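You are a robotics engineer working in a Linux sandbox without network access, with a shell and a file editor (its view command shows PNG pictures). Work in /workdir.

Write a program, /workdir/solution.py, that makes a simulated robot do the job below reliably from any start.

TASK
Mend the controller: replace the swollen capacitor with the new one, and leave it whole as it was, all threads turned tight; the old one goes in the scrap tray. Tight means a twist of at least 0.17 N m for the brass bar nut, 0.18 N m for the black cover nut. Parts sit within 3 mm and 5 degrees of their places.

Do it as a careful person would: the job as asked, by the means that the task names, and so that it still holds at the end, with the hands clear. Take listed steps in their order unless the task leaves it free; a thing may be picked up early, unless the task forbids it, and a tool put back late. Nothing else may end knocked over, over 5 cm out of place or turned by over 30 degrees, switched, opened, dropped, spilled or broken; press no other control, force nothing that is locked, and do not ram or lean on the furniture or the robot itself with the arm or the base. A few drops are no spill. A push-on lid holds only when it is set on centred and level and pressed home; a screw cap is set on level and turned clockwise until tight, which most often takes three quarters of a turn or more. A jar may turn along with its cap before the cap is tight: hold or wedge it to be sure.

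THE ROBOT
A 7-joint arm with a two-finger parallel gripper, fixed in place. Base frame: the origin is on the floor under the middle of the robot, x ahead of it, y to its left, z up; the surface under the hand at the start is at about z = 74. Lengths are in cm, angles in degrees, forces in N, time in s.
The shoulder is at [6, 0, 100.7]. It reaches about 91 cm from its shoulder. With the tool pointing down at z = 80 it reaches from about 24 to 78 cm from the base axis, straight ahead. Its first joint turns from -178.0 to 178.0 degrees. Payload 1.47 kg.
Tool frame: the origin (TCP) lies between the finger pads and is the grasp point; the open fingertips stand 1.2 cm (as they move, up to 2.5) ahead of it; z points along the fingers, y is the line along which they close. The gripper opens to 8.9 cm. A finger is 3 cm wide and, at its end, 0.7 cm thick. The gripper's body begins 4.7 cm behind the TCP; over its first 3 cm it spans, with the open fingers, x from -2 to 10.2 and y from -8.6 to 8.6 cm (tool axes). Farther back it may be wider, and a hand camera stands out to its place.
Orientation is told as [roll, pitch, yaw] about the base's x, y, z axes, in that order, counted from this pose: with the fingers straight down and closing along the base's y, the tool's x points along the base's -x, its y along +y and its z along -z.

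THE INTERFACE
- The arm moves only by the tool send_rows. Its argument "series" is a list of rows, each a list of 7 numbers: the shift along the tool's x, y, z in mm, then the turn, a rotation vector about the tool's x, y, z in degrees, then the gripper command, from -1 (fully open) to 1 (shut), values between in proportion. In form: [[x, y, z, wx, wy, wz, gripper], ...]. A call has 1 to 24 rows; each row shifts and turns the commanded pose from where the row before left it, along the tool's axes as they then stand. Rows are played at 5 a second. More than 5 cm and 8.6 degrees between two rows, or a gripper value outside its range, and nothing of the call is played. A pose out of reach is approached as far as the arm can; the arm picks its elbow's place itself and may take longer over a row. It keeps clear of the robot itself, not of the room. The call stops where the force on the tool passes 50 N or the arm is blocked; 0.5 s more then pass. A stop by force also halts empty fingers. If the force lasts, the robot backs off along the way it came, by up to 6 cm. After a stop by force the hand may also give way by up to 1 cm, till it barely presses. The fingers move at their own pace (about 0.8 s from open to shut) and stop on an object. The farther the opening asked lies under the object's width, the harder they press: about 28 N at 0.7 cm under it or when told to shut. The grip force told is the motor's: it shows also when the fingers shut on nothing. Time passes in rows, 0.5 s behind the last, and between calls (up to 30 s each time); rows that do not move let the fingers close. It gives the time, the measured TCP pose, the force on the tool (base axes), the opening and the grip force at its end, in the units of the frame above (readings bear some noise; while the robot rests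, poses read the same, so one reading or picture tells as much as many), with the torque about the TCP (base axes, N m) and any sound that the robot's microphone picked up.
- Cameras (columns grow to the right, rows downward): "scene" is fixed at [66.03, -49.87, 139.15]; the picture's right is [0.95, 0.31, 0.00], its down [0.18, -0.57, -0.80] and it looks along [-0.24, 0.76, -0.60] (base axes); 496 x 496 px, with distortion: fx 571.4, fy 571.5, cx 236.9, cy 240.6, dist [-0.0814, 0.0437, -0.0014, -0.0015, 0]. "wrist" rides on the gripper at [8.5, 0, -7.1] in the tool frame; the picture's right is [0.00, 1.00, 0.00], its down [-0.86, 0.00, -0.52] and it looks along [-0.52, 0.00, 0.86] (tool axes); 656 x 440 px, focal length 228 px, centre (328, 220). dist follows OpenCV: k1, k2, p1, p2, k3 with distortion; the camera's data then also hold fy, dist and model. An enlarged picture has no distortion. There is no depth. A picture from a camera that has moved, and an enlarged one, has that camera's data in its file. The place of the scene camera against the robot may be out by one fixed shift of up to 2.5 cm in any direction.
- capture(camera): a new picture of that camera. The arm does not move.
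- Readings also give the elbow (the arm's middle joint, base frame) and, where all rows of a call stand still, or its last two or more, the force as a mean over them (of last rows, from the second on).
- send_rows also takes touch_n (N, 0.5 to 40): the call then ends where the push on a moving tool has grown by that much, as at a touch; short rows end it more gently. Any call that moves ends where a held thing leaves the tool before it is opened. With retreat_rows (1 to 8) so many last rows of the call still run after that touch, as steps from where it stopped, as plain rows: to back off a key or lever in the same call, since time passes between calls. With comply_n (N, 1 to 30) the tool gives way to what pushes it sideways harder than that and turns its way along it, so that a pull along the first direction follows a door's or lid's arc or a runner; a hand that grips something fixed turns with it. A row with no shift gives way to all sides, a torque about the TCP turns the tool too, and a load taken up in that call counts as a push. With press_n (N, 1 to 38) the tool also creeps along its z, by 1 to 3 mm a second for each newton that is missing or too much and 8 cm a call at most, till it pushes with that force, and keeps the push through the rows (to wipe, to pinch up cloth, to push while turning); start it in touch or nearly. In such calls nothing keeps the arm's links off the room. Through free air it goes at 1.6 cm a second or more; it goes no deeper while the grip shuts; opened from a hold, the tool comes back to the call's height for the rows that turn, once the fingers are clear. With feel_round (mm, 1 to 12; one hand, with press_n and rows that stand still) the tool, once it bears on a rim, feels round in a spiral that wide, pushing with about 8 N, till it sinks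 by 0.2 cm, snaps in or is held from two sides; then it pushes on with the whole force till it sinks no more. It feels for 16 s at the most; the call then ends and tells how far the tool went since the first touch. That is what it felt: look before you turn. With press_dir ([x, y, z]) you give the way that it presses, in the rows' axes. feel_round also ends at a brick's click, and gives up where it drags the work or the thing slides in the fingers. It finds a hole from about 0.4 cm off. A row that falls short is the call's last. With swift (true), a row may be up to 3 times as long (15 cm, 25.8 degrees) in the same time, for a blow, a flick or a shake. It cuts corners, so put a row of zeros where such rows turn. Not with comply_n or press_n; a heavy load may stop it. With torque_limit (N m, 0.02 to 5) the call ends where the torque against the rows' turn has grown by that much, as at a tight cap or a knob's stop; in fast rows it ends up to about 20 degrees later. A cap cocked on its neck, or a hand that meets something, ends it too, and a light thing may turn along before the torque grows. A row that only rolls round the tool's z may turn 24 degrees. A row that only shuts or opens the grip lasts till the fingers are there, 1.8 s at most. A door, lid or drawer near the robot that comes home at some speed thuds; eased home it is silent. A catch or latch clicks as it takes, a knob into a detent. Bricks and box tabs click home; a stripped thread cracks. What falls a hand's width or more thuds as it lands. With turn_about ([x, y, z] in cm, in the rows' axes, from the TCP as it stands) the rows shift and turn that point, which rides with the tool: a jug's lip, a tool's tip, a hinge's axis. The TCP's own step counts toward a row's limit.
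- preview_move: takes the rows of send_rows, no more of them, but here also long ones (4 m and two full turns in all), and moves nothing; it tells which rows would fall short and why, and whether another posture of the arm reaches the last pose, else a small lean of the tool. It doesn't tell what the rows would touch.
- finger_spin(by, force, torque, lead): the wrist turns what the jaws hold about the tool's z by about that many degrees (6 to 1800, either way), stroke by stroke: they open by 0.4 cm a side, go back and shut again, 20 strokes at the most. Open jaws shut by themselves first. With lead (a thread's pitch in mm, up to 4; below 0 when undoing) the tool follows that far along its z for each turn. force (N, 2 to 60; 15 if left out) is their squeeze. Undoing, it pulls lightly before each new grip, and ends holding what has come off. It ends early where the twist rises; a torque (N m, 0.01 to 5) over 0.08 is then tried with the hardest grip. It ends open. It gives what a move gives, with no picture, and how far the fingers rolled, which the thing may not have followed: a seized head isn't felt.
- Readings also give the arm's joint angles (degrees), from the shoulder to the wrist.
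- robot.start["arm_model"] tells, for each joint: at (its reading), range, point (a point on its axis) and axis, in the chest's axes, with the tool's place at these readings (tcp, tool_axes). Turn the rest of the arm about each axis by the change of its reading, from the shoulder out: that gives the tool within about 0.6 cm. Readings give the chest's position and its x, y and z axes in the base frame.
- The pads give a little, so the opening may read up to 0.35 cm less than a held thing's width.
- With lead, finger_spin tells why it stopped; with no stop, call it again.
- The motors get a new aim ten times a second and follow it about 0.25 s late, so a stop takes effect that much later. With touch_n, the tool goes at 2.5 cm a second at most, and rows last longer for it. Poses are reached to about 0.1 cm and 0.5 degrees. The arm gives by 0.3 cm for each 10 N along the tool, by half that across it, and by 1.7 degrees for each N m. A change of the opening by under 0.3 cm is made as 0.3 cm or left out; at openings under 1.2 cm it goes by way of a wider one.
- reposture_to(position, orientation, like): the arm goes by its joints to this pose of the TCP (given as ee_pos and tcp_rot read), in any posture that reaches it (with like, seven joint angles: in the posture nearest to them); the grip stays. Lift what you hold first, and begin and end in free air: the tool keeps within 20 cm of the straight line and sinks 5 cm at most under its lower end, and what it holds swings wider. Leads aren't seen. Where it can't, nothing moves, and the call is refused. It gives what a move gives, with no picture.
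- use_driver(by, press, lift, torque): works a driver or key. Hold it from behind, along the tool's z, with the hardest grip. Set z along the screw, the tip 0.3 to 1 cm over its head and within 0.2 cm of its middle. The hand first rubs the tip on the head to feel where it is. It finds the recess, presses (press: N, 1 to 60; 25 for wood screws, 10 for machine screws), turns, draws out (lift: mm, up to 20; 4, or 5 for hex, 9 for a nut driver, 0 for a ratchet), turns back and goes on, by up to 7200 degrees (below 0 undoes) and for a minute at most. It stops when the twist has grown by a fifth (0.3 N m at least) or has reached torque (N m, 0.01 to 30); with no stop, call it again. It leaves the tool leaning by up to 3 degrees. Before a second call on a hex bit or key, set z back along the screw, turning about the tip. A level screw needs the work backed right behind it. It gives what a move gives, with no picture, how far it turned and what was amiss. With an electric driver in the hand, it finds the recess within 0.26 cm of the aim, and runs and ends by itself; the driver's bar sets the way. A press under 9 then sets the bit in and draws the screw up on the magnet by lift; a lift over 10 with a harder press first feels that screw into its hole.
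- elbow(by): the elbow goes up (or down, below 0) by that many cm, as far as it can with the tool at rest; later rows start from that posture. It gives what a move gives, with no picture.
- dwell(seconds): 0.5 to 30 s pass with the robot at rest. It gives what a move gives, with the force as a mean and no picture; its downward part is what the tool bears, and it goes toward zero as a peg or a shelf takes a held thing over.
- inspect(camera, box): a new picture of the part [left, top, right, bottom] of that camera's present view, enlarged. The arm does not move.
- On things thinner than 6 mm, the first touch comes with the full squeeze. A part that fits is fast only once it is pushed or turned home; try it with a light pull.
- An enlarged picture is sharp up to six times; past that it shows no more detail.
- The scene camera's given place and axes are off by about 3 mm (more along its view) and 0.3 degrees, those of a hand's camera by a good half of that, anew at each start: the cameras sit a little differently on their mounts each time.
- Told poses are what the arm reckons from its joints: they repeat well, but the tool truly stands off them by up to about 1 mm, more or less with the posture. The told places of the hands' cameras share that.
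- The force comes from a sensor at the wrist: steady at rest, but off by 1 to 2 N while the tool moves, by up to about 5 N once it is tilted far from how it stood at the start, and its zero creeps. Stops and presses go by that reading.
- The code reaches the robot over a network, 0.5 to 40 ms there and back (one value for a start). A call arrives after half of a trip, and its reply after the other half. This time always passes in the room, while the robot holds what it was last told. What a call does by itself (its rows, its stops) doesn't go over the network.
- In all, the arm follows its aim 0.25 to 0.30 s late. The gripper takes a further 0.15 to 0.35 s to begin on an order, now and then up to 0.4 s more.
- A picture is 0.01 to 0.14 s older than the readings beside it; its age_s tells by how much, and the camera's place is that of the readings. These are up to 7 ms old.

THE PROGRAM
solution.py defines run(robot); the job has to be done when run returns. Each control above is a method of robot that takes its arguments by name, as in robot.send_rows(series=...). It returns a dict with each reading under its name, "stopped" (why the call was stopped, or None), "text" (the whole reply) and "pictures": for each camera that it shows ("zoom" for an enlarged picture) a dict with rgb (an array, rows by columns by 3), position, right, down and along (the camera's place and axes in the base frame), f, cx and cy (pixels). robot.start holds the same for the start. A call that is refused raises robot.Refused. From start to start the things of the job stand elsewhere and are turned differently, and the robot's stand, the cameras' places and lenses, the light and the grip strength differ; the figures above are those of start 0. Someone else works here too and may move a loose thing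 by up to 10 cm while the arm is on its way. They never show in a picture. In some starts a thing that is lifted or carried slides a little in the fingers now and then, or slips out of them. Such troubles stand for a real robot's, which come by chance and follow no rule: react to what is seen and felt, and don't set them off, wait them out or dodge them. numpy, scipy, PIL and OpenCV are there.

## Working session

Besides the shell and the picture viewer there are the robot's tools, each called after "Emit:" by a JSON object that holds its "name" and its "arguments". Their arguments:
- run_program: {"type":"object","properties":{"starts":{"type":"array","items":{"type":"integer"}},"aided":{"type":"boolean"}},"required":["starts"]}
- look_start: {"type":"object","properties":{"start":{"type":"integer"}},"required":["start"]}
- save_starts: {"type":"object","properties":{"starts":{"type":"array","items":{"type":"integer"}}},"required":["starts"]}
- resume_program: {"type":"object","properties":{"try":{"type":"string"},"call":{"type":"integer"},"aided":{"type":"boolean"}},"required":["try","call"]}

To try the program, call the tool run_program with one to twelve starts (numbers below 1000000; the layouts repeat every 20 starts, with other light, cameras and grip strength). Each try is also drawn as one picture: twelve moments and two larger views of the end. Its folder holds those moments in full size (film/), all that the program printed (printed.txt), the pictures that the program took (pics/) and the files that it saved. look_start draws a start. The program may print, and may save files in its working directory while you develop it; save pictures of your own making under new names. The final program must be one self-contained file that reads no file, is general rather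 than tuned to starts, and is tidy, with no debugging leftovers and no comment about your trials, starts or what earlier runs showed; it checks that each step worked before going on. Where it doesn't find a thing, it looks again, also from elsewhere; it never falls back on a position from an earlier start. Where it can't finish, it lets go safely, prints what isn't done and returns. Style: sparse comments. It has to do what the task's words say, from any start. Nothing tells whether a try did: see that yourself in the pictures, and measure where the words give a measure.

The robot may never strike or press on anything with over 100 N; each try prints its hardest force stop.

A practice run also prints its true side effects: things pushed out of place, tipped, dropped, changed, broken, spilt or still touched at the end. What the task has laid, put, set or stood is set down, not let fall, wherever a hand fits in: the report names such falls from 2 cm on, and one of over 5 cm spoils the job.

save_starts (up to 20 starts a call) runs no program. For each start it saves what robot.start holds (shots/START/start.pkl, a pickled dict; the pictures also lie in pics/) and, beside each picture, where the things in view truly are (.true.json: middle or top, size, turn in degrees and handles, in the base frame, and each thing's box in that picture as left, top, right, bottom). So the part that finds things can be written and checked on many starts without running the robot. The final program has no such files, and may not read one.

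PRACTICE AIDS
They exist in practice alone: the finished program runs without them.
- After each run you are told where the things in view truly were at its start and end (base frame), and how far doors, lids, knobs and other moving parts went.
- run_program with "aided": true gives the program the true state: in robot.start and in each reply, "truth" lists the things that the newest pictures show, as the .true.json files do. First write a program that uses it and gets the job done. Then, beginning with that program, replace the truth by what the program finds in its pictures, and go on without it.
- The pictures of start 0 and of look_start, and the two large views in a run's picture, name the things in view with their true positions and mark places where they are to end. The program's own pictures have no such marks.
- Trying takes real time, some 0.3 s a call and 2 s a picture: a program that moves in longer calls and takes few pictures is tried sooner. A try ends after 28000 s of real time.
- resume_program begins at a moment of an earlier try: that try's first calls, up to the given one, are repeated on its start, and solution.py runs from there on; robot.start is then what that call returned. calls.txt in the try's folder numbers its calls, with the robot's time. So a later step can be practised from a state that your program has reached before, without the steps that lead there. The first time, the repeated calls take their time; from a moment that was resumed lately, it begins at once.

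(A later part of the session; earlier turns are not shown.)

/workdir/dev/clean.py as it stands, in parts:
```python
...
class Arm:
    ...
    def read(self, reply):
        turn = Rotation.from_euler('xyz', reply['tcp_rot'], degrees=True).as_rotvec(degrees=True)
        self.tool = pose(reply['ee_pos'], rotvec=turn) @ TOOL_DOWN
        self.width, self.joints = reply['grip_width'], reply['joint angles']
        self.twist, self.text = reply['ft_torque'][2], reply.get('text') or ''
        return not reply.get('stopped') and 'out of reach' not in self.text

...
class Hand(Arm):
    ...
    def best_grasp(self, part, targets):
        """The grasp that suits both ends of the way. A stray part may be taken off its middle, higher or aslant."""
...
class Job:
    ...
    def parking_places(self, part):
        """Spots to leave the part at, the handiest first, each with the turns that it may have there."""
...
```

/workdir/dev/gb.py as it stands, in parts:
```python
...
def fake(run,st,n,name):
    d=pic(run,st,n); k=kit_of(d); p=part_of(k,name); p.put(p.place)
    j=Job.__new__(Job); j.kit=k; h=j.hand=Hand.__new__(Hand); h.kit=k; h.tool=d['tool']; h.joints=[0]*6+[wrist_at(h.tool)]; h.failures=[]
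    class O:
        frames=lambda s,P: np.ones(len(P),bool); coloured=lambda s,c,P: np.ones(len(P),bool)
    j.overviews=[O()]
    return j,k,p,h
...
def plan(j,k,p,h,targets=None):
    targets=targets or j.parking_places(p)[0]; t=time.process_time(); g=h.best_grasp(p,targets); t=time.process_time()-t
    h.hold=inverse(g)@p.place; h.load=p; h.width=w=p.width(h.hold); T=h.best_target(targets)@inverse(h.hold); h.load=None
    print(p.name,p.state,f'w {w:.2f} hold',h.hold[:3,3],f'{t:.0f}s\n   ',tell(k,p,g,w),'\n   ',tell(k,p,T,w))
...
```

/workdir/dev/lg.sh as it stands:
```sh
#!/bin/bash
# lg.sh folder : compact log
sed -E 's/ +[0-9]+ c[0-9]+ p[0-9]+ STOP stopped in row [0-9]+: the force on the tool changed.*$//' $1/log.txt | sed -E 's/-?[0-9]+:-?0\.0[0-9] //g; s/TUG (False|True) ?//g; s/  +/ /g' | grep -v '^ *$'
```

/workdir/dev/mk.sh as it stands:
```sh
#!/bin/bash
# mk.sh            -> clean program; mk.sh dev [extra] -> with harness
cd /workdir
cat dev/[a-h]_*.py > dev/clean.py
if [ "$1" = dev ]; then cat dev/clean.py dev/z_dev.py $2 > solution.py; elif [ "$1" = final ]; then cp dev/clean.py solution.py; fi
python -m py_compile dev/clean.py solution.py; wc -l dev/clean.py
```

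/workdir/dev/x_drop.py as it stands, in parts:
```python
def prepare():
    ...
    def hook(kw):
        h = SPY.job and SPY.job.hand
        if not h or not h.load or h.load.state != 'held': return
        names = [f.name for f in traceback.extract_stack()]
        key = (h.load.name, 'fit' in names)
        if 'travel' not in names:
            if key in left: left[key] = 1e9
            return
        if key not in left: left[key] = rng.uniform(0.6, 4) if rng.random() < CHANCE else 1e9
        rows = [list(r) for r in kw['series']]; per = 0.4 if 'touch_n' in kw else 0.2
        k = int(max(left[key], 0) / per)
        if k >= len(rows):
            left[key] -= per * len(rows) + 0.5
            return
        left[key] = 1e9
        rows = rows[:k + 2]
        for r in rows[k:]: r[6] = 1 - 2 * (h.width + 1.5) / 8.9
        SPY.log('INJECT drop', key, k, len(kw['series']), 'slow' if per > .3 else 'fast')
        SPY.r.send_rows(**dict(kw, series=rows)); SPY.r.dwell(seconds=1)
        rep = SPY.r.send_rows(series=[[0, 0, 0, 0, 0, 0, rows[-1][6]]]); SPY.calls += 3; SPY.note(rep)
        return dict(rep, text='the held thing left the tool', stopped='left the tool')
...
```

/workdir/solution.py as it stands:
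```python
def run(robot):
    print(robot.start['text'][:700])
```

```bash
cd /workdir && python - <<'E'
L=[l.split() for l in open('/workdir/runs/035_start1006/calls.txt')]
t=[float(l[1]) for l in L]
s=''
for i in range(1,len(L)):
    k=L[i][3]
    if k in('inspect','capture'): s+=f'P\n{i+2}: '
    elif k=='dwell': pass
    else: s+=f'{"R" if k[0]=="r" else ""}{t[i]-t[i-1]:.1f} '
print(' '.join(l[:150] for l in s.split('\n')[:36]))
L=[l.split() for l in open('/workdir/runs/034_start1006/calls.txt')]
t=[float(l[1]) for l in L]
s=''
for i in range(1,82):
    k=L[i][3]
    if k in('inspect','capture'): s+=f'P {i+2}: '
    elif k=='dwell': pass
    else: s+=f'{"R" if k[0]=="r" else ""}{t[i]-t[i-1]:.1f} '
print(s)
A=[l.split() for l in open('/workdir/runs/037_start1006/calls.txt')]
print(len(A),A[:2],A[-2:])
if len(A)>700:
    a=[float(l[1]) for l in A]
    print([(i+1,round(t[i]-t[i-1],1),round(a[i]-a[i-1],1)) for i in range(1,len(a)) if abs(t[i]-t[i-1]-a[i]+a[i-1])>0.25])
E
```

```text
0.8 R1.9 P 5: 2.2 0.8 P 9: 6.7 1.1 P 13: 2.8 P 16: 2.8 P 19: 2.8 P 22: 1.9 P 25: 9.5 1.6 P 29: 2.2 1.4 P 33: 3.0 R1.4 3.2 P 38: 1.4 P 41: 5.9 1.6 P 45: 2.8 P 48: 2.8 P 51: 2.8 P 54: 1.9 P 57: 11.0 P 60: 7.4 1.4 0.9 P 65: 2.9 P 68: 0.9 2.8 P 72: 2.9 0.8 P 76: 9.0 R1.6 2.2 0.9 P 82: 32.6 P 85: 2.0 0.8 P 89: 6.1 1.0 1.8 1.1 2.6 1.7 2.8 1.2 1.2 0.8 3.4 0.8 1.4 2.8 3.4 0.8 1.1 2.9 3.3 1.4 2.8 3.4 1.2 3.6 4.2 0.8 1.2 2.8 1.2 1.2 0.8 3.4 0.8 1.4 2.8 1.3 1. 143: 1.0 3.6 1.9 1.2 P 149: 1.5 3.5 5.2 1.4 1.2 P 156: 2.7 2.4 P 160: 6.7 R1.5 2.0 2.0 1.2 2.8 1.2 5.1 2.4 4.8 P 172: 1.2 1.3 2.0 1.1 P 178: 1.5 10.0 1.4 R1.7 1.6 1.6 P 186: 2.9 P 189: 1.9 2.2 P 193: 4.3 1.4 1.3 2.4 1.4 1.4 1.0 1.0 0.8 2.0 1.2 1.4 2.0 1.4 1.4 1.8 1.1 1.4 2.0 0.8 1.4 1.4 2.0 1.2 1.4 2.0 0.8 2.2 1.3 2.6 1.2 1.4 2.0 1.4 1.4 2.0 1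 319: 1.1 1.4 1.7 1.0 P 325: 1.5 1.6 1.2 1.6 P
0.8 R1.9 P 5: 2.2 0.8 P 9: 6.7 1.2 P 13: 2.9 P 16: 2.8 P 19: 2.8 P 22: 1.9 P 25: 10.3 1.6 P 29: 2.2 1.4 P 33: 3.0 R1.5 3.2 P 38: 1.4 P 41: 6.0 1.8 P 45: 2.8 P 48: 2.8 P 51: 2.8 P 54: 1.8 P 57: 12.7 P 60: 7.3 1.4 1.0 P 65: 3.1 P 68: 0.9 2.8 P 72: 2.9 0.8 P 76: 9.0 R1.6 2.2 0.9 P 82: 32.6 
810 [['1', '0.1', 's', 'capture'], ['2', '0.9', 's', 'send_rows']] [['809', '1294.5', 's', 'send_rows'], ['810', '1295.3', 's', 'send_rows']]
[(406, 1.7, 1.2), (433, 1.4, 2.3), (438, 1.6, 2.4), (472, 1.8, 1.5), (491, 3.6, 2.8), (496, 1.6, 2.0), (509, 2.7, 1.9), (529, 1.2, 1.5), (533, 2.4, 2.0), (543, 1.1, 1.4), (549, 1.6, 1.3), (563, 2.5, 2.2), (569, 2.0, 2.4), (572, 2.5, 2.0), (585, 2.4, 2.0), (696, 3.7, 3.1), (705, 2.7, 2.4), (712, 2.0, 1.1), (725, 3.1, 2.2), (733, 4.0, 3.1), (738, 1.4, 2.0), (751, 3.4, 3.8), (758, 3.8, 3.4), (805, 0.7, 1.6), (810, 1.6, 0.8)]
```

```bash
cd /workdir && sed -e "s/rng.uniform(0.6, 4) if rng.random() < CHANCE else 1e9/rng.uniform(0.6, 2) if key == ('cover', False) else 1e9/" dev/x_drop.py > /tmp/x_cover.py && bash dev/mk.sh dev /tmp/x_cover.py
```

```text
1201 dev/clean.py
```

Emit:
{"name": "run_program", "arguments": {"starts": [506,526,512,513,514,515,516,517,518,519,502,510], "aided": true}}

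```text
start 506: the program ran to its end; ended at 1331 s after 857 calls; force stops 0; side effects: none; picture: runs/038_start506/film.png
truly, at the start (base frame, cm): new capacitor middle [65.2, 9.4, 77.5], turned 42.0 degrees; controller cover middle [46.5, 23.7, 81.1], turned -48.0 degrees; black cover nut middle [50.1, 19.6, 85.5], turned -48.0 degrees; scrap tray top [54.9, -1.6, 75.3], turned -48.0 degrees; controller chassis middle [46.5, 23.7, 80.1], turned -48.0 degrees; blue kit board middle [43.6, 22.5, 76.0], turned -48.0 degrees; controller leaflet middle [68.6, 38.8, 87.3], turned -48.0 degrees
truly, at the end (base frame, cm): controller cover middle [46.5, 23.9, 81.1], turned -48.0 degrees; black cover nut middle [50.1, 19.7, 85.5], turned -58.0 degrees; swollen capacitor middle [55.9, -2.6, 77.6], turned 42.0 degrees; scrap tray top [54.9, -1.6, 75.3], turned -48.0 degrees; controller chassis middle [46.5, 23.8, 80.1], turned -49.0 degrees; scrap tray middle [54.9, -1.6, 76.6], turned -48.0 degrees; blue kit board middle [43.6, 22.5, 76.0], turned -48.0 degrees; controller leaflet middle [68.6, 38.8, 87.3], turned -48.0 degrees
While taking off the cover: the cover slipped out.
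The controller is mended.
time 1331.0 calls 857 cpu 132

start 526: the program ran to its end; ended at 1530 s after 953 calls; force stops 0; side effects: none; picture: runs/038_start526/film.png
truly, at the start (base frame, cm): new capacitor middle [65.2, 9.4, 77.5], turned 42.0 degrees; controller cover middle [46.5, 23.7, 81.1], turned -48.0 degrees; black cover nut middle [50.1, 19.6, 85.5], turned -48.0 degrees; scrap tray top [54.9, -1.6, 75.3], turned -48.0 degrees; controller chassis middle [46.5, 23.7, 80.1], turned -48.0 degrees; blue kit board middle [43.6, 22.5, 76.0], turned -48.0 degrees; controller leaflet middle [68.6, 38.8, 87.3], turned -48.0 degrees
truly, at the end (base frame, cm): controller cover middle [46.5, 23.8, 81.1], turned -48.0 degrees; black cover nut middle [50.1, 19.7, 85.5], turned -43.0 degrees; swollen capacitor middle [55.1, -2.0, 77.6], turned 42.0 degrees; scrap tray top [54.9, -1.6, 75.3], turned -48.0 degrees; controller chassis middle [46.5, 23.8, 80.1], turned -49.0 degrees; scrap tray middle [54.9, -1.6, 76.6], turned -48.0 degrees; blue kit board middle [43.6, 22.5, 76.0], turned -48.0 degrees; controller leaflet middle [68.6, 38.8, 87.3], turned -48.0 degrees
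While taking off the cover: the cover slipped out.
While fitting the bar nut: the bar nut slipped out.
The controller is mended.
time 1529.5 calls 953 cpu 170

start 512: the program ran to its end; ended at 1417 s after 930 calls; force stops 0; side effects: none; picture: runs/038_start512/film.png
truly, at the start (base frame, cm): new capacitor middle [76.6, 19.1, 77.5], turned 44.0 degrees; controller cover middle [57.4, 32.7, 81.1], turned -46.0 degrees; black cover nut middle [61.2, 28.7, 85.5], turned -46.0 degrees; scrap tray top [66.7, 7.7, 75.3], turned -46.0 degrees; blue kit board middle [54.5, 31.3, 76.0], turned -46.0 degrees; controller chassis middle [57.4, 32.7, 80.1], turned -46.0 degrees; scrap tray middle [66.7, 7.7, 76.6], turned -46.0 degrees
truly, at the end (base frame, cm): controller cover middle [57.3, 32.8, 81.1], turned -46.0 degrees; black cover nut middle [61.1, 28.8, 85.5], turned -57.0 degrees; swollen capacitor middle [67.0, 7.2, 77.6], turned 44.0 degrees; scrap tray top [66.6, 7.7, 75.3], turned -46.0 degrees; controller chassis middle [57.3, 32.8, 80.1], turned -47.0 degrees; scrap tray middle [66.6, 7.7, 76.6], turned -46.0 degrees; blue kit board middle [54.5, 31.4, 76.0], turned -46.0 degrees; controller leaflet middle [76.9, 51.1, 87.3], turned -45.0 degrees
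While taking off the cover: the cover slipped out.
While fitting the cover: the cover slipped out.
The controller is mended.
time 1417.2 calls 930 cpu 154

start 513: the program ran to its end; ended at 1297 s after 863 calls; force stops 0; side effects: none; picture: runs/038_start513/film.png
truly, at the start (base frame, cm): new capacitor middle [64.8, 31.2, 77.5], turned 51.0 degrees; controller cover middle [43.9, 42.1, 81.1], turned -39.0 degrees; black cover nut middle [48.2, 38.7, 85.5], turned -39.0 degrees; scrap tray top [56.5, 18.6, 75.3], turned -39.0 degrees; controller chassis middle [43.9, 42.1, 80.1], turned -39.0 degrees; blue kit board middle [41.3, 40.4, 76.0], turned -39.0 degrees; scrap tray middle [56.5, 18.6, 76.6], turned -39.0 degrees; controller leaflet middle [64.6, 62.9, 87.3], turned -36.0 degrees
truly, at the end (base frame, cm): controller cover middle [43.7, 42.1, 81.1], turned -39.0 degrees; black cover nut middle [48.1, 38.7, 85.5], turned -68.0 degrees; swollen capacitor middle [57.1, 18.1, 77.6], turned 51.0 degrees; scrap tray top [56.5, 18.6, 75.3], turned -39.0 degrees; controller chassis middle [43.8, 42.1, 80.1], turned -39.0 degrees; scrap tray middle [56.5, 18.6, 76.6], turned -39.0 degrees; blue kit board middle [41.2, 40.4, 76.0], turned -39.0 degrees; controller leaflet middle [64.6, 62.9, 87.3], turned -36.0 degrees
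While taking off the cover: the cover slipped out.
The controller is mended.
time 1296.8 calls 863 cpu 136

start 514: the program ran to its end; ended at 1325 s after 861 calls; force stops 0; side effects: none; picture: runs/038_start514/film.png
truly, at the start (base frame, cm): new capacitor middle [70.9, 21.2, 77.5], turned 41.0 degrees; controller cover middle [52.3, 35.6, 81.1], turned -49.0 degrees; black cover nut middle [55.9, 31.4, 85.5], turned -49.0 degrees; scrap tray top [60.6, 10.2, 75.3], turned -49.0 degrees; scrap tray middle [60.6, 10.2, 76.6], turned -49.0 degrees; blue kit board middle [49.4, 34.3, 76.0], turned -49.0 degrees; controller chassis middle [52.3, 35.6, 80.1], turned -49.0 degrees
truly, at the end (base frame, cm): controller cover middle [52.2, 35.4, 81.1], turned -49.0 degrees; black cover nut middle [55.8, 31.3, 85.5], turned -40.0 degrees; swollen capacitor middle [61.0, 9.9, 77.6], turned 42.0 degrees; scrap tray top [60.6, 10.2, 75.3], turned -49.0 degrees; controller chassis middle [52.2, 35.4, 80.1], turned -49.0 degrees; scrap tray middle [60.6, 10.2, 76.6], turned -49.0 degrees; blue kit board middle [49.3, 34.3, 76.0], turned -49.0 degrees; controller leaflet middle [68.3, 52.6, 87.3], turned -48.0 degrees
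While taking off the cover: the cover slipped out.
The controller is mended.
time 1325.1 calls 861 cpu 135

start 515: the program ran to its end; ended at 1762 s after 1059 calls; force stops 0; side effects: none; picture: runs/038_start515/film.png
truly, at the start (base frame, cm): new capacitor middle [68.3, 22.8, 77.5], turned 44.0 degrees; controller cover middle [49.0, 36.4, 81.1], turned -46.0 degrees; black cover nut middle [52.8, 32.4, 85.5], turned -46.0 degrees; scrap tray top [58.4, 11.4, 75.3], turned -46.0 degrees; controller chassis middle [49.0, 36.4, 80.1], turned -46.0 degrees; blue kit board middle [46.2, 35.0, 76.0], turned -46.0 degrees; scrap tray middle [58.4, 11.4, 76.6], turned -46.0 degrees
truly, at the end (base frame, cm): controller cover middle [49.0, 36.2, 81.1], turned -46.0 degrees; black cover nut middle [52.8, 32.3, 85.5], turned -84.0 degrees; swollen capacitor middle [58.8, 10.8, 77.6], turned 45.0 degrees; scrap tray top [58.4, 11.4, 75.3], turned -46.0 degrees; controller chassis middle [49.0, 36.3, 80.1], turned -46.0 degrees; scrap tray middle [58.4, 11.4, 76.6], turned -46.0 degrees; blue kit board middle [46.2, 35.0, 76.0], turned -46.0 degrees; controller leaflet middle [64.7, 57.8, 87.3], turned -43.0 degrees
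While taking off the cover: the cover slipped out.
While fitting the clamp bar: the clamp bar slipped out.
While fitting the clamp bar: the fingers did not get hold of the clamp bar.
While fitting the clamp bar: the fingers did not get hold of the clamp bar.
While fitting the clamp bar: the fingers did not get hold of the clamp bar.
The controller is mended.
time 1762.1 calls 1059 cpu 221

start 516: the program ran to its end; ended at 1577 s after 965 calls; force stops 0; side effects: none; picture: runs/038_start516/film.png
truly, at the start (base frame, cm): new capacitor middle [63.4, 15.8, 77.5], turned 42.0 degrees; controller cover middle [44.7, 30.1, 81.1], turned -48.0 degrees; black cover nut middle [48.3, 26.0, 85.5], turned -48.0 degrees; scrap tray top [53.1, 4.8, 75.3], turned -48.0 degrees; controller chassis middle [44.7, 30.1, 80.1], turned -48.0 degrees; blue kit board middle [41.8, 28.9, 76.0], turned -48.0 degrees; controller leaflet middle [64.9, 45.4, 87.3], turned -48.0 degrees; scrap tray middle [53.1, 4.8, 76.6], turned -48.0 degrees
truly, at the end (base frame, cm): controller cover middle [44.5, 30.2, 81.1], turned -49.0 degrees; black cover nut middle [48.1, 26.0, 85.5], turned -68.0 degrees; swollen capacitor middle [53.4, 4.2, 77.6], turned 42.0 degrees; scrap tray top [53.0, 4.9, 75.3], turned -48.0 degrees; controller chassis middle [44.5, 30.2, 80.1], turned -49.0 degrees; scrap tray middle [53.0, 4.9, 76.6], turned -48.0 degrees; blue kit board middle [41.7, 28.9, 76.0], turned -48.0 degrees; controller leaflet middle [64.9, 45.4, 87.3], turned -48.0 degrees
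While taking off the cover: the cover slipped out.
While fitting the cover nut: the fingers did not get hold of the cover nut.
The controller is mended.
time 1576.7 calls 965 cpu 180

start 517: the program ran to its end; ended at 1344 s after 862 calls; force stops 0; side effects: none; picture: runs/038_start517/film.png
truly, at the start (base frame, cm): new capacitor middle [72.5, 26.3, 77.5], turned 44.0 degrees; controller cover middle [53.2, 39.7, 81.1], turned -46.0 degrees; black cover nut middle [57.0, 35.8, 85.5], turned -46.0 degrees; scrap tray top [62.7, 14.8, 75.3], turned -46.0 degrees; scrap tray middle [62.7, 14.8, 76.6], turned -46.0 degrees
truly, at the end (base frame, cm): controller cover middle [53.1, 39.9, 81.1], turned -46.0 degrees; black cover nut middle [57.0, 35.9, 85.5], turned -84.0 degrees; swollen capacitor middle [63.3, 14.3, 77.6], turned 44.0 degrees; scrap tray top [62.7, 14.9, 75.3], turned -46.0 degrees; controller chassis middle [53.1, 39.9, 80.1], turned -46.0 degrees; scrap tray middle [62.7, 14.9, 76.6], turned -46.0 degrees; blue kit board middle [50.3, 38.4, 76.0], turned -46.0 degrees; controller leaflet middle [69.7, 58.7, 87.3], turned -41.0 degrees
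While taking off the cover: the cover slipped out.
The controller is mended.
time 1343.8 calls 862 cpu 136

start 518: the program ran to its end; ended at 1403 s after 881 calls; force stops 0; side effects: none; picture: runs/038_start518/film.png
truly, at the start (base frame, cm): new capacitor middle [72.9, 3.3, 77.5], turned 40.0 degrees; controller cover middle [54.6, 18.1, 81.1], turned -50.0 degrees; black cover nut middle [58.1, 13.9, 85.5], turned -50.0 degrees; scrap tray top [62.4, -7.4, 75.3], turned -50.0 degrees; blue kit board middle [51.6, 16.9, 76.0], turned -50.0 degrees; controller chassis middle [54.6, 18.1, 80.1], turned -50.0 degrees; short return bend middle [28.8, 67.9, 76.7], turned -50.0 degrees
truly, at the end (base frame, cm): controller cover middle [54.7, 18.3, 81.1], turned -50.0 degrees; black cover nut middle [58.2, 14.0, 85.5], turned -69.0 degrees; swollen capacitor middle [63.0, -7.9, 77.6], turned 40.0 degrees; scrap tray top [62.4, -7.4, 75.3], turned -50.0 degrees; controller chassis middle [54.7, 18.2, 80.1], turned -50.0 degrees; scrap tray middle [62.4, -7.4, 76.6], turned -50.0 degrees; blue kit board middle [51.7, 17.0, 76.0], turned -50.0 degrees; controller leaflet middle [74.5, 32.2, 87.3], turned -46.0 degrees
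While taking off the cover: the cover slipped out.
While scrapping the swollen capacitor: the swollen capacitor slipped out.
The controller is mended.
time 1403.5 calls 881 cpu 177

start 519: the program ran to its end; ended at 2099 s after 1190 calls; force stops 1, the hardest at 50 N; side effects: none; picture: runs/038_start519/film.png
truly, at the start (base frame, cm): new capacitor middle [62.5, 25.3, 77.5], turned 50.0 degrees; controller cover middle [41.9, 36.6, 81.1], turned -40.0 degrees; black cover nut middle [46.1, 33.1, 85.5], turned -40.0 degrees; scrap tray top [53.9, 12.9, 75.3], turned -40.0 degrees; blue kit board middle [39.2, 35.0, 76.0], turned -40.0 degrees; controller chassis middle [41.9, 36.6, 80.1], turned -40.0 degrees
truly, at the end (base frame, cm): controller cover middle [41.7, 36.8, 81.1], turned -40.0 degrees; black cover nut middle [45.9, 33.2, 85.5], turned -51.0 degrees; swollen capacitor middle [54.2, 12.4, 77.6], turned 50.0 degrees; scrap tray top [53.8, 12.9, 75.3], turned -40.0 degrees; controller chassis middle [41.7, 36.8, 80.1], turned -40.0 degrees; scrap tray middle [53.8, 12.9, 76.6], turned -40.0 degrees; blue kit board middle [39.1, 35.0, 76.0], turned -40.0 degrees; controller leaflet middle [62.0, 56.5, 87.3], turned -46.0 degrees
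While taking off the cover nut: the cover nut slipped out.
While taking off the cover: the cover slipped out.
While taking off the bar nut: the bar nut slipped out.
While taking off the clamp bar: the clamp bar slipped out.
While taking off the clamp bar: the clamp bar slipped out.
The controller is mended.
time 2098.8 calls 1190 cpu 320

start 502: the program ran to its end; ended at 1330 s after 876 calls; force stops 0; side effects: none; picture: runs/038_start502/film.png
truly, at the start (base frame, cm): new capacitor middle [56.8, -33.2, 77.5], turned 7.0 degrees; controller cover middle [49.6, -10.8, 81.1], turned -83.0 degrees; black cover nut middle [50.2, -16.3, 85.5], turned -83.0 degrees; scrap tray top [42.0, -36.4, 75.3], turned -83.0 degrees; controller chassis middle [49.6, -10.8, 80.1], turned -83.0 degrees; blue kit board middle [46.5, -10.2, 76.0], turned -83.0 degrees
truly, at the end (base frame, cm): controller cover middle [49.6, -10.8, 81.1], turned -83.0 degrees; black cover nut middle [50.2, -16.3, 85.5], turned -3.0 degrees; swollen capacitor middle [42.2, -36.9, 77.6], turned 7.0 degrees; scrap tray top [42.0, -36.4, 75.3], turned -83.0 degrees; controller chassis middle [49.5, -10.8, 80.1], turned -83.0 degrees; scrap tray middle [42.0, -36.4, 76.6], turned -83.0 degrees; blue kit board middle [46.5, -10.2, 76.0], turned -83.0 degrees; controller leaflet middle [78.0, -11.2, 87.3], turned -82.0 degrees
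While taking off the cover: the cover slipped out.
The controller is mended.
time 1330.4 calls 876 cpu 136

start 510: the program ran to its end; ended at 1475 s after 934 calls; force stops 0; side effects: none; picture: runs/038_start510/film.png
truly, at the start (base frame, cm): new capacitor middle [67.1, 9.8, 77.5], turned 41.0 degrees; controller cover middle [48.5, 24.3, 81.1], turned -49.0 degrees; black cover nut middle [52.1, 20.1, 85.5], turned -49.0 degrees; scrap tray top [56.7, -1.1, 75.3], turned -49.0 degrees; blue kit board middle [45.6, 23.0, 76.0], turned -49.0 degrees; controller chassis middle [48.5, 24.3, 80.1], turned -49.0 degrees; scrap tray middle [56.7, -1.1, 76.6], turned -49.0 degrees
truly, at the end (base frame, cm): controller cover middle [48.6, 24.2, 81.1], turned -49.0 degrees; black cover nut middle [52.2, 20.1, 85.5], turned -55.0 degrees; swollen capacitor middle [57.7, -2.1, 77.6], turned 41.0 degrees; scrap tray top [56.7, -1.1, 75.3], turned -49.0 degrees; controller chassis middle [48.5, 24.2, 80.1], turned -49.0 degrees; scrap tray middle [56.7, -1.1, 76.6], turned -49.0 degrees; blue kit board middle [45.6, 23.0, 76.0], turned -49.0 degrees; controller leaflet middle [66.6, 44.7, 87.3], turned -59.0 degrees
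While taking off the cover: the cover slipped out.
While fitting the cover: the fingers did not get hold of the cover.
The controller is mended.
time 1474.6 calls 934 cpu 164
```

```bash
cd /workdir; bash dev/lg.sh runs/038_start519 | awk '$1>=200 && $1<=1520' | grep -v -E "candidates|untwist|examine" | cut -c1-175; echo; bash dev/lg.sh runs/038_start515 | awk '/fitting the new capacitor/{f=1} f; /fitting the clamp bar/{f=0}' | grep -v -E "candidates|untwist|examine" | cut -c1-175
```

```text
 271 c136 p25 STOP stopped in row 10: the held thing left the tool; the commanded pose is now the measured one [0.3, 0.1, 0.0]
 273 c137 p25 TROUBLE the cover nut slipped out < carry set_down travel glide feel go play
 328 c165 p31 accept cover nut True 0.86 att 0 at [15.67 -2.02 0.74] yaw 61.4 tilt 1 | err [ 0.02 -0.12 -0.26] dyaw -20.7 ttilt 0 
 355 c169 p32 accept cover nut True 0.92 att 0 at [15.62 -1.99 0.74] yaw 50.4 tilt 0 | err [-0.03 -0.08 -0.26] dyaw -31.7 ttilt 0 
 375 c175 p32 take cover nut w 3.19 [14.99 -1.92 2.64] yaw 174 tilt 0 off [-0.01 -0.09 -0.05] 
 380 c180 p33 check_hold cover nut 0.65 hold [0.67 0. 1.94] at [15.53 -2.05 2.37] yaw -149.8 tilt 0 | err [ 0.02 -0.01 -0.23] dyaw 32.2 ttilt 1 
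 386 c184 p33 lower True [-0.06 0.01 -0.3 ] F [0.0, 0.2, 0.1] [14.88 -1.98 2.64] yaw 180 tilt 0 
 387 c186 p34 check_hold cover nut 0.63 hold [ 0.68 -0.01 1.88] at [15.57 -1.97 0.76] yaw -150.0 tilt 0 | err [-0.01 0. -0.24] dyaw 31.9 ttilt 0 
 431 c212 p40 accept cover nut True 0.86 att 0 at [15.58 -1.99 0.73] yaw 36.3 tilt 0 | err [ 0. -0.02 -0.27] dyaw 39.2 ttilt 0 
 462 c216 p41 accept cover nut True 0.91 att 0 at [15.5 -1.97 0.73] yaw 34.2 tilt 0 | err [-0.08 0. -0.27] dyaw 37.2 ttilt 0 
 462 c216 p41 attempt =========== taking off the cover nut True [60s]
 468 c220 p42 accept cover True 0.82 att 0 at [ 0. -0. 6.2] yaw 0.0 tilt 0 | err [ 0. 0. -0.] dyaw -0.1 ttilt 0 
 477 c225 p42 take cover w 1.41 [-0.7 0. 12.5] yaw 0 tilt 0 off [-0.02 0.02 0.04] 
 477 c225 p42 INJECT drop ('cover', False) 3 12 slow
 483 c229 p42 TROUBLE the cover slipped out < carry set_down travel glide feel go play
 515 c251 p48 accept cover True 0.90 att 0 at [ 0.06 -0.07 5.91] yaw 0.4 tilt 0 | err [ 0.07 -0.07 -0.29] dyaw 0.3 ttilt 0 
 535 c254 p49 accept cover True 0.88 att 0 at [-0.01 -0.08 5.91] yaw 0.4 tilt 0 | err [-0. -0.08 -0.29] dyaw 0.3 ttilt 0 
 544 c259 p49 take cover w 1.41 [-0.71 -0.09 12.21] yaw 0 tilt 0 off [-0.01 0.05 -0.03] 
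 557 c264 p50 check_hold cover 0.81 hold [-0.71 -0.03 12.15] at [-26.03 1.99 6.71] yaw -0.4 tilt 0 | err [-0.01 -0. -0.19] dyaw -0.6 ttilt 0 
 562 c268 p50 lower True [ 0.03 -0. -0.15] F [0.0, -0.1, -2.4] [-26.71 2.02 12. ] yaw 0 tilt 0 
 564 c270 p51 check_hold cover 0.80 hold [-0.74 -0.01 12.19] at [-25.97 2.03 5.43] yaw 0.1 tilt 0 | err [-0.03 -0.03 -0.17] dyaw -0.0 ttilt 0 
 599 c294 p57 accept cover True 0.89 att 0 at [-25.9 2.03 5.31] yaw 0.1 tilt 0 | err [ 0.05 -0.03 -0.29] dyaw -0.0 ttilt 0 
 614 c297 p58 accept cover True 0.88 att 0 at [-25.97 2.06 5.31] yaw 0.1 tilt 0 | err [-0.03 -0. -0.29] dyaw -0.0 ttilt 0 
 614 c297 p58 attempt =========== taking off the cover True [37s]
 618 c300 p59 accept chassis True 0.78 att 0 at [0. 0. 5.2] yaw 0.0 tilt 0 | err [-0.01 -0.04 -0. ] dyaw 0.1 ttilt 0 
 622 c304 p60 accept bar nut True 0.98 att 0 at [-2.19 -5.69 6.7 ] yaw -0.1 tilt 0 | err [-0.06 -0.02 -0.1 ] dyaw -0.0 ttilt 0 
 633 c309 p60 take bar nut w 2.43 [-2.19 -5.69 8.75] yaw -132 tilt 0 off [-0.02 0.05 -0. ] 
 800 c432 p61 check_hold bar nut 0.76 hold [0.05 0.01 2.27] at [ 4.89 -12.51 2.02] yaw 150.3 tilt 0 | err [-0.11 -0.04 -0.18] dyaw -21.7 ttilt 0 
 801 c434 p61 STOP stopped in row 1: the held thing left the tool; the commanded pose is now the measured one [0.0, 0.2, -0.4]
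 802 c435 p61 TROUBLE the bar nut slipped out < carry set_down lower feel go play
 857 c461 p67 accept bar nut True 0.91 att 0 at [ 4.98 -12.47 0.58] yaw 61.4 tilt 0 | err [ 0.04 -0.07 -0.22] dyaw -19.5 ttilt 0 
 878 c465 p68 accept bar nut True 0.98 att 0 at [ 4.89 -12.45 0.58] yaw -4.4 tilt 0 | err [-0.05 -0.05 -0.22] dyaw 4.7 ttilt 0 
 888 c470 p68 take bar nut w 2.43 [ 4.89 -12.45 2.63] yaw 11 tilt 0 off [ 0. -0.03 0.01] 
 892 c474 p69 check_hold bar nut 0.78 hold [ 0.03 -0.01 1.93] at [ 5.04 -12.5 2.4 ] yaw -179.7 tilt 1 | err [-0.1 -0.02 -0.1 ] dyaw 19.4 ttilt 0 
 897 c478 p69 lower True [-0.02 0.02 -0.15] F [-0.4, -0.1, 0.2] [ 5.02 -12.51 2.63] yaw 0 tilt 1 
 898 c480 p70 check_hold bar nut 0.78 hold [0.03 0.01 1.9 ] at [ 5.01 -12.5 0.73] yaw -180.0 tilt 0 | err [-0.07 -0.09 -0.17] dyaw 20.1 ttilt 0 
 955 c507 p76 accept bar nut True 0.91 att 0 at [ 5.11 -12.49 0.59] yaw 36.7 tilt 0 | err [ 0.03 -0.08 -0.21] dyaw -34.3 ttilt 0 
 976 c511 p77 accept bar nut True 0.97 att 0 at [ 5.04 -12.48 0.59] yaw -90.6 tilt 0 | err [-0.05 -0.07 -0.21] dyaw 18.5 ttilt 0 
 976 c511 p77 attempt =========== taking off the bar nut True [42s]
 982 c515 p78 accept chassis True 0.79 att 0 at [0. 0. 5.2] yaw 0.0 tilt 0 | err [-0.09 0. -0. ] dyaw -0.0 ttilt 0 
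 986 c519 p79 accept clamp bar True 0.95 att 0 at [-2.18 -1.48 6.55] yaw 0.2 tilt 0 | err [-0.09 -0.03 0.05] dyaw 0.1 ttilt 0 
 997 c524 p79 take clamp bar w 1.2 [-2.18 -1.48 8.7 ] yaw -90 tilt 0 off [-0.01 -0.01 0.13] 
 1001 c526 p79 STOP stopped in row 7: the held thing left the tool; the commanded pose is now the measured one [-0.1, 0.1, -0.4]
 1002 c527 p79 TROUBLE the clamp bar slipped out < attempt put_aside carry set_down travel go play
 1046 c552 p85 accept clamp bar True 0.97 att 180 at [-5.03 -5.73 2.18] yaw 151.1 tilt 148 | err [ 0.05 -0.07 -0.32] dyaw -5.9 ttilt 148 
 1063 c556 p86 accept clamp bar True 0.99 att 180 at [-5.11 -5.7 2.18] yaw -29.0 tilt 148 | err [-0.02 -0.04 -0.32] dyaw -6.0 ttilt 148 
 1076 c561 p86 take clamp bar w 2.2 [-5.47 -7.58 4.61] yaw -113 tilt 18 off [ 0.09 -0.09 -0.09] 
 1086 c566 p87 check_hold clamp bar 0.80 hold [1.11 0.01 2.94] at [ -6.04 -14.01 2.29] yaw -90.2 tilt 180 | err [ 0.05 -0.07 -0.21] dyaw -0.2 ttilt 179 
 1091 c570 p87 lower True [0.02 0.06 0.19] F [0.2, -0.1, -0.1] [ -6.25 -13.97 3.89] yaw -180 tilt 15 
 1092 c572 p88 check_hold clamp bar 0.79 hold [ 1.11 -0.01 2.93] at [ -5.93 -13.97 0.77] yaw -89.9 tilt 180 | err [ 0.02 -0.01 -0.23] dyaw 0.1 ttilt 179 
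 1146 c598 p94 accept clamp bar True 0.97 att 180 at [ -5.91 -13.95 0.71] yaw 90.2 tilt 180 | err [ 0.04 0.01 -0.29] dyaw 0.2 ttilt 180 
 1166 c602 p95 accept clamp bar True 0.98 att 180 at [ -5.97 -13.93 0.71] yaw 90.3 tilt 180 | err [-0.02 0.03 -0.29] dyaw 0.2 ttilt 180 
 1228 c632 p101 accept clamp bar True 0.79 att -106 at [ -5.89 -12.05 0.48] yaw -90.1 tilt 107 | err [ 0.03 -0.08 -0.42] dyaw -0.1 ttilt 107 
 1245 c636 p102 accept clamp bar True 0.81 att -106 at [ -5.8 -12.02 0.48] yaw 89.9 tilt 106 | err [ 0.12 -0.05 -0.42] dyaw -0.1 ttilt 107 
 1258 c641 p102 take clamp bar w 2.13 [ -5.8 -12.02 2.77] yaw 180 tilt 0 off [ 0.05 -0.13 -0.2 ] 
 1260 c643 p102 STOP stopped in row 1: the held thing left the tool; the commanded pose is now the measured one [0.3, -0.1, 0.0]
 1261 c644 p102 TROUBLE the clamp bar slipped out < attempt put_aside carry set_down travel go play
 1312 c669 p108 accept clamp bar True 0.79 att -106 at [ -6.02 -13.96 0.51] yaw -90.4 tilt 107 | err [-0. -0.08 -0.39] dyaw -0.4 ttilt 107 
 1329 c673 p109 accept clamp bar True 0.81 att -106 at [ -5.93 -13.91 0.51] yaw 89.6 tilt 106 | err [ 0.08 -0.03 -0.39] dyaw -0.4 ttilt 107 
 1390 c703 p115 accept clamp bar True 0.94 att 0 at [ -6.01 -11.5 0.8 ] yaw 89.6 tilt 1 | err [ 0.08 -0.04 -0.2 ] dyaw -0.4 ttilt 0 
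 1407 c707 p116 accept clamp bar True 0.93 att 0 at [ -6.08 -11.48 0.8 ] yaw 89.7 tilt 0 | err [ 0.01 -0.02 -0.2 ] dyaw -0.3 ttilt 0 
 1420 c712 p116 take clamp bar w 1.2 [ -6.08 -11.48 2.95] yaw 180 tilt 0 off [ 0.03 -0.02 -0.03] 
 1423 c716 p117 check_hold clamp bar 0.70 hold [0.06 0.03 2.18] at [ -5.87 -13.9 2.4 ] yaw -90.1 tilt 1 | err [ 0.07 -0.09 -0.2 ] dyaw -0.1 ttilt 0 
 1428 c720 p117 lower True [ 0.1 0.02 -0.14] F [0.4, -0.4, 0.2] [ -6.07 -14.07 3.03] yaw -180 tilt 1 
 1429 c722 p118 check_hold clamp bar 0.71 hold [0.08 0.01 2.17] at [ -5.96 -14.08 0.86] yaw -90.0 tilt 0 | err [ 0.07 -0.06 -0.14] dyaw -0.0 ttilt 0 
 1482 c748 p124 accept clamp bar True 0.93 att 0 at [ -6. -14.12 0.8 ] yaw 90.0 tilt 1 | err [ 0.03 -0.1 -0.2 ] dyaw -0.0 ttilt 0 
 1501 c752 p125 accept clamp bar True 0.96 att 0 at [ -6.06 -14.09 0.8 ] yaw 90.1 tilt 0 | err [-0.04 -0.07 -0.2 ] dyaw 0.0 ttilt 0 
 1501 c752 p125 attempt =========== taking off the clamp bar True [97s]
 1505 c755 p126 accept chassis True 0.78 att 0 at [0. 0. 5.2] yaw 0.0 tilt 0 | err [-0.09 -0.01 -0. ] dyaw 0.0 ttilt 0 
 1510 c759 p127 accept swollen capacitor True 0.75 att 0 at [-3.46 -1.47 3.2 ] yaw -89.2 tilt 0 | err [-0.08 -0.01 -0. ] dyaw 0.9 ttilt 90 
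 1520 c764 p127 take swollen capacitor w 4.48 [-4.56 -1.49 4.4 ] yaw 1 tilt 0 off [-0.01 -0. 0.09] 

 825 c479 p66 attempt =========== fitting the new capacitor True 
 828 c482 p67 accept chassis True 0.78 att 0 at [-0. 0. 5.2] yaw 0.0 tilt 0 | err [0.03 0.01 0. ] dyaw -0.1 ttilt 0 
 835 c486 p68 accept clamp bar True 0.94 att 0 at [ -5.97 -14.02 1. ] yaw 90.1 tilt 0 | err [0.08 0.03 0. ] dyaw 0.0 ttilt 0 
 848 c491 p68 take clamp bar w 1.19 [ -5.97 -14.02 3.15] yaw -180 tilt 0 off [0.02 0.01 0.02] 
 851 c492 p68 STOP stopped in row 7: the held thing left the tool; the commanded pose is now the measured one [0.1, 0.2, -0.3]
 852 c493 p68 TROUBLE the clamp bar slipped out < carry set_down travel glide feel go play
 899 c517 p74 accept clamp bar True 0.95 att 0 at [ -6.11 -14.06 1.1 ] yaw -88.1 tilt 1 | err [-0.05 -0.01 0.1 ] dyaw -0.2 ttilt 0 
 918 c521 p75 accept clamp bar True 0.96 att 0 at [ -6.13 -14.04 1.1 ] yaw 91.9 tilt 0 | err [-0.08 0.01 0.1 ] dyaw -0.2 ttilt 0 
 932 c527 p75 TROUBLE the fingers did not get hold of the clamp bar < attempt fit put_aside carry pick take
 966 c549 p81 accept clamp bar True 0.95 att 0 at [-15.15 -13.86 1.08] yaw -90.0 tilt 1 | err [0.03 0.01 0.08] dyaw -0.1 ttilt 0 
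 985 c553 p82 accept clamp bar True 0.96 att 0 at [-15.15 -13.85 1.08] yaw 90.0 tilt 0 | err [0.03 0.02 0.08] dyaw -0.1 ttilt 0 
 1000 c559 p82 TROUBLE the fingers did not get hold of the clamp bar < attempt fit put_aside carry pick take
 1063 c587 p88 accept clamp bar True 0.94 att 0 at [-15.15 -13.85 1.1 ] yaw -90.0 tilt 0 | err [0.03 0.03 0.1 ] dyaw -0.1 ttilt 0 
 1082 c591 p89 accept clamp bar True 0.96 att 0 at [-15.17 -13.82 1.1 ] yaw 90.0 tilt 0 | err [0.02 0.05 0.1 ] dyaw -0.1 ttilt 0 
 1092 c597 p89 TROUBLE the fingers did not get hold of the clamp bar < attempt fit put_aside carry pick take
 1126 c619 p95 accept clamp bar True 0.94 att 0 at [-15.15 -13.86 1.1 ] yaw -90.0 tilt 1 | err [0.03 0.01 0.1 ] dyaw -0.1 ttilt 0 
 1145 c623 p96 accept clamp bar True 0.96 att 0 at [-15.17 -13.83 1.1 ] yaw 90.0 tilt 0 | err [0.01 0.04 0.1 ] dyaw -0.1 ttilt 0 
 1154 c628 p96 take clamp bar w 1.19 [-12.52 -13.83 3.82] yaw 0 tilt 15 off [ 0.06 -0.07 -0.07] 
 1158 c632 p97 check_hold clamp bar 0.68 hold [ 1.8 -0.01 3.36] at [ -5.99 -13.89 2.48] yaw 90.0 tilt 1 | err [-0.08 0.02 0.08] dyaw -0.1 ttilt 1 
 1164 c636 p97 lower True [ 0.06 -0.03 0.14] F [0.2, -0.2, -0.2] [ -3.29 -13.94 3.85] yaw -0 tilt 17 
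 1165 c638 p98 check_hold clamp bar 0.68 hold [1.77 0.02 3.33] at [ -5.93 -13.91 1.17] yaw 89.9 tilt 0 | err [0.06 0.07 0.17] dyaw -0.1 ttilt 0 
 1217 c664 p104 accept clamp bar True 0.95 att 0 at [ -5.95 -13.95 1.09] yaw -89.9 tilt 1 | err [0.03 0.03 0.09] dyaw -0.0 ttilt 0 
 1234 c668 p105 accept clamp bar True 0.96 att 0 at [ -5.96 -13.92 1.09] yaw 90.1 tilt 0 | err [0.03 0.06 0.09] dyaw -0.0 ttilt 0 
 1238 c671 p106 accept chassis True 0.79 att 0 at [-0. 0. 5.2] yaw 0.0 tilt 0 | err [0.02 0.01 0. ] dyaw -0.1 ttilt 0 
 1244 c675 p107 accept clamp bar True 0.96 att 0 at [ -5.94 -13.93 1.09] yaw 90.1 tilt 0 | err [0.03 0.06 0.09] dyaw -0.0 ttilt 0 
 1257 c680 p107 take clamp bar w 1.19 [ -5.94 -13.93 3.24] yaw -180 tilt 0 off [ 0.04 0.05 -0.11] 
 1265 c684 p108 check_hold clamp bar 0.72 hold [-0.05 0.02 2.19] at [-2.18 -1.5 9.11] yaw -179.7 tilt 0 | err [-0. 0.04 0.11] dyaw 0.2 ttilt 1 
 1271 c688 p108 lower True [0.04 0.01 0.16] F [0.6, -0.1, 0.3] [-2.25 -1.46 8.9 ] yaw -90 tilt 0 
 1272 c690 p109 check_hold clamp bar 0.69 hold [-0.04 0.04 2.21] at [-2.21 -1.48 6.69] yaw 179.6 tilt 0 | err [-0.03 0.06 0.19] dyaw -0.5 ttilt 0 
 1282 c696 p110 accept clamp bar True 0.96 att 0 at [-2.17 -1.49 6.55] yaw 0.3 tilt 0 | err [0.01 0.05 0.05] dyaw 0.1 ttilt 0 
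 1282 c696 p110 attempt =========== fitting the clamp bar True [86s]
```

```bash
cd /workdir && grep -B3 -A2 "passed its limit" runs/038_start519/log.txt | cut -c1-700; c=$(grep -o "c[0-9]* p[0-9]* STOP stopped in row [0-9]*: the force on the tool passed" runs/038_start519/log.txt | head -1 | sed -E 's/c([0-9]+).*/\1/'); awk -v a=$((c-5)) -v b=$((c+3)) '$1>=a && $1<=b' runs/038_start519/joints.txt | cut -c1-200; echo; awk '($1>=554 && $1<=560) || ($1>=592 && $1<=598) || ($1>=624 && $1<=629)' runs/038_start515/joints.txt | cut -c1-200; cat > /tmp/t21.py <<'E'
exec(open('/workdir/dev/gb.py').read())
j,k,p,h=fake(38,515,82,'clamp bar'); plan(j,k,p,h)
h.failures.append(h.best_grasp(p,j.parking_places(p)[0])); plan(j,k,p,h)
E
OMP_NUM_THREADS=1 python /tmp/t21.py
```

```text
  1934 c1068 p156 accept cover nut True 0.87 att 0 at [15.71 -2.09  0.73] yaw -162.7 tilt 0 | err [-0.05 -0.09 -0.27] dyaw 20.4 ttilt 0 
  1949 c1074 p156 take cover nut w 3.08 [15.71 -2.09  2.63] yaw -169 tilt 0 off [ 0.    0.05 -0.04] 
  1961 c1078 p157 check_hold cover nut 0.69 hold [ 0.03 -0.03  1.9 ] at [ 5.47 -0.15 12.88] yaw 30.3 tilt 1 | err [ 0.05 -0.08 -0.22] dyaw 14.4 ttilt 0 
  1965 c1081 p157 STOP stopped in row 7: the force on the tool passed its limit at 50 N (the readings are from after the stop); the commanded pose is now the measured one [2.1, 0.3, -0.5]
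  1968 c1083 p157 lower True [ 0.18 -0.12 -0.28] F [0.9, -0.4, 0.3] [ 5.75 -0.05 12.87] yaw 30 tilt 0 
  1968 c1085 p158 check_hold cover nut 0.63 hold [ 0.08 -0.01  1.91] at [ 5.69 -0.11 10.96] yaw 30.0 tilt 1 | err [ 0.13 -0.01 -0.24] dyaw 21.1 ttilt 0 
1076 send_rows [45.83, 33.22, 89.66] [0.1, 0.0, -9.5] [33.4, 13.5, 6.8, 112.3, -1.9, 54.3, -129.4] 3.08 [0.2, -0.7, -0.5] [0.11, 0.05, 0.02]
1077 dwell [45.82, 33.23, 89.68] [0.1, 0.0, -9.6] [33.5, 13.4, 6.8, 112.3, -1.9, 54.3, -129.3] 3.08 [0.4, -0.5, -0.4] [0.09, 0.08, 0.0]
1079 send_rows [45.92, 33.27, 89.63] [-0.2, 0.5, -10.1] [33.4, 14.0, 6.7, 111.5, -1.7, 55.0, -129.0] 3.08 [0.2, -0.6, -0.5] [0.08, 0.05, 0.0]
1080 send_rows [45.94, 33.23, 88.66] [0.3, 0.6, -10.1] [33.1, 14.5, 6.8, 112.5, -1.3, 53.2, -129.4] 3.08 [0.2, -0.7, -0.4] [0.1, 0.03, 0.0]
1081 send_rows [46.07, 33.1, 87.93] [-0.2, 0.0, -9.5] [33.3, 15.2, 6.8, 112.9, -2.4, 52.2, -129.2] 3.19 [2.1, 0.3, -0.5] [0.09, 0.01, 0.01]
1082 send_rows [46.07, 33.11, 87.77] [-0.2, 0.2, -9.8] [33.2, 15.5, 6.8, 112.8, -2.3, 52.2, -129.0] 3.15 [1.0, -0.5, 0.4] [0.1, 0.05, -0.01]
1083 send_rows [46.07, 33.11, 87.77] [-0.2, 0.2, -9.8] [33.2, 15.5, 6.8, 112.8, -2.2, 52.2, -129.0] 3.15 [0.9, -0.4, 0.3] [0.02, 0.01, -0.01]
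1084 dwell [46.08, 33.11, 87.77] [-0.2, 0.5, -9.9] [33.1, 15.6, 6.9, 112.6, -2.0, 52.5, -129.2] 3.15 [3.2, 1.3, -1.0] [-0.12, -0.11, -0.01]

554 send_rows [30.57, 35.47, 84.04] [-0.1, -0.2, 133.8] [41.5, 4.1, 13.7, 135.3, -1.2, 40.7, 102.3] 8.87 [0.3, 0.6, -0.3] [-0.08, 0.03, 0.01]
555 send_rows [30.57, 35.47, 84.04] [-0.1, -0.2, 133.9] [41.5, 4.0, 13.8, 135.3, -1.2, 40.7, 102.2] 2.32 [0.4, 0.7, -0.6] [-0.09, 0.05, 0.01]
556 send_rows [30.61, 35.6, 80.72] [0.3, 0.1, 133.9] [41.9, 9.1, 13.4, 135.7, -3.7, 35.9, 104.2] 2.32 [0.2, 0.7, 0.1] [-0.1, 0.02, 0.0]
557 send_rows [30.67, 35.47, 78.1] [0.1, -0.2, 133.9] [46.6, 12.5, 8.3, 136.7, -3.1, 31.0, 103.5] 2.32 [0.0, 0.5, -0.4] [-0.06, 0.0, 0.01]
558 send_rows [30.67, 35.47, 78.11] [0.1, -0.2, 133.9] [46.6, 12.5, 8.3, 136.7, -3.1, 31.0, 103.5] 0.0 [-0.1, 0.4, -0.2] [-0.04, -0.02, 0.01]
559 send_rows [30.67, 35.47, 78.11] [0.1, -0.2, 133.9] [46.6, 12.5, 8.3, 136.7, -3.1, 31.0, 103.5] 2.29 [0.0, 0.3, -0.4] [-0.03, -0.01, 0.01]
560 send_rows [30.68, 35.48, 84.37] [0.1, -0.2, 133.9] [46.0, 3.8, 9.2, 134.8, -0.6, 41.5, 101.7] 2.29 [0.0, 0.4, 0.0] [-0.06, -0.01, -0.01]
592 send_rows [31.07, 35.08, 84.06] [-0.2, 14.9, -46.2] [51.7, 3.8, -2.7, 136.1, 23.2, 41.2, -102.5] 8.87 [0.3, 0.1, -0.1] [0.0, 0.04, 0.01]
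593 send_rows [31.08, 35.08, 84.05] [-0.1, 14.9, -46.3] [51.6, 3.8, -2.7, 136.2, 23.3, 41.1, -102.5] 2.23 [0.4, 0.6, -0.2] [-0.07, 0.05, 0.03]
594 send_rows [31.1, 35.11, 80.43] [-0.2, 14.9, -45.8] [51.2, 8.9, -1.6, 136.9, 26.5, 35.9, -106.4] 2.23 [0.2, 0.3, 0.4] [-0.03, 0.01, 0.02]
595 send_rows [30.96, 35.13, 78.38] [-0.2, 14.9, -46.2] [50.9, 11.9, -0.6, 137.2, 28.7, 32.6, -108.1] 2.23 [0.1, 0.6, -0.2] [-0.08, 0.02, 0.03]
596 send_rows [30.96, 35.12, 78.39] [0.2, 15.3, -46.1] [50.6, 11.8, -0.4, 137.5, 29.5, 32.2, -109.0] 0.0 [0.2, 0.5, -0.4] [-0.06, 0.03, 0.03]
597 send_rows [30.96, 35.13, 78.39] [0.2, 15.3, -46.1] [50.6, 11.8, -0.4, 137.5, 29.5, 32.2, -109.0] 2.29 [0.1, 0.4, -0.5] [-0.04, 0.03, 0.03]
598 send_rows [31.03, 35.16, 84.51] [0.2, 15.3, -46.1] [50.2, 3.1, -1.2, 136.3, 23.4, 41.4, -102.6] 2.29 [0.2, 0.6, 0.0] [-0.07, 0.03, 0.03]
624 send_rows [30.38, 35.86, 84.05] [0.0, 15.2, -46.1] [23.8, 4.4, 26.7, 136.3, 20.7, 39.9, -99.5] 8.84 [0.4, -0.1, -0.4] [0.03, 0.07, 0.01]
625 send_rows [30.4, 35.82, 84.04] [0.0, 15.2, -46.1] [23.7, 4.4, 26.6, 136.3, 20.8, 39.9, -99.6] 2.32 [0.3, 0.4, -0.6] [-0.04, 0.05, 0.02]
626 send_rows [30.38, 35.79, 80.69] [0.0, 15.2, -46.1] [29.5, 9.1, 21.3, 137.5, 21.4, 34.2, -101.2] 2.32 [0.4, 0.5, 0.0] [-0.07, 0.06, 0.03]
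627 send_rows [30.31, 35.79, 78.8] [-0.1, 14.5, -46.2] [30.2, 12.0, 21.0, 137.8, 20.1, 30.9, -100.3] 2.32 [0.3, 0.2, -0.2] [-0.04, 0.04, 0.02]
628 send_rows [30.3, 35.79, 78.8] [-0.1, 14.5, -46.2] [30.2, 12.0, 21.0, 137.8, 20.1, 30.9, -100.3] 1.19 [0.1, 0.0, 0.1] [-0.06, 0.03, 0.0]
629 send_rows [30.32, 35.75, 80.29] [-0.1, 14.5, -46.1] [29.9, 9.6, 21.2, 137.6, 20.2, 33.4, -100.0] 1.19 [0.5, 0.2, -0.9] [-0.03, 0.07, 0.03]
clamp bar astray w 1.20 hold [-3.    0.    2.15] 0s
    [-12.15 -13.86   3.23] yaw -180 tilt 0 pen -1.08 at [-1.3 -1.2  2.2] reach -27.9 j7 101 
    [ -3.   -14.     3.15] yaw -180 tilt 0 pen -1.00 at [-1.3 -1.2  2.2] reach -28.9 j7 89
clamp bar astray w 1.20 hold [2.9  0.   3.28] 0s
    [-11.5  -13.86   3.5 ] yaw 0 tilt 15 pen -0.42 at [ 5.3  8.1 -4.7] reach -28.8 j7 -79 
    [ -2.35 -14.     3.42] yaw 0 tilt 15 pen -0.95 at [-1.6 -1.9  2.2] reach -28.2 j7 -92
```

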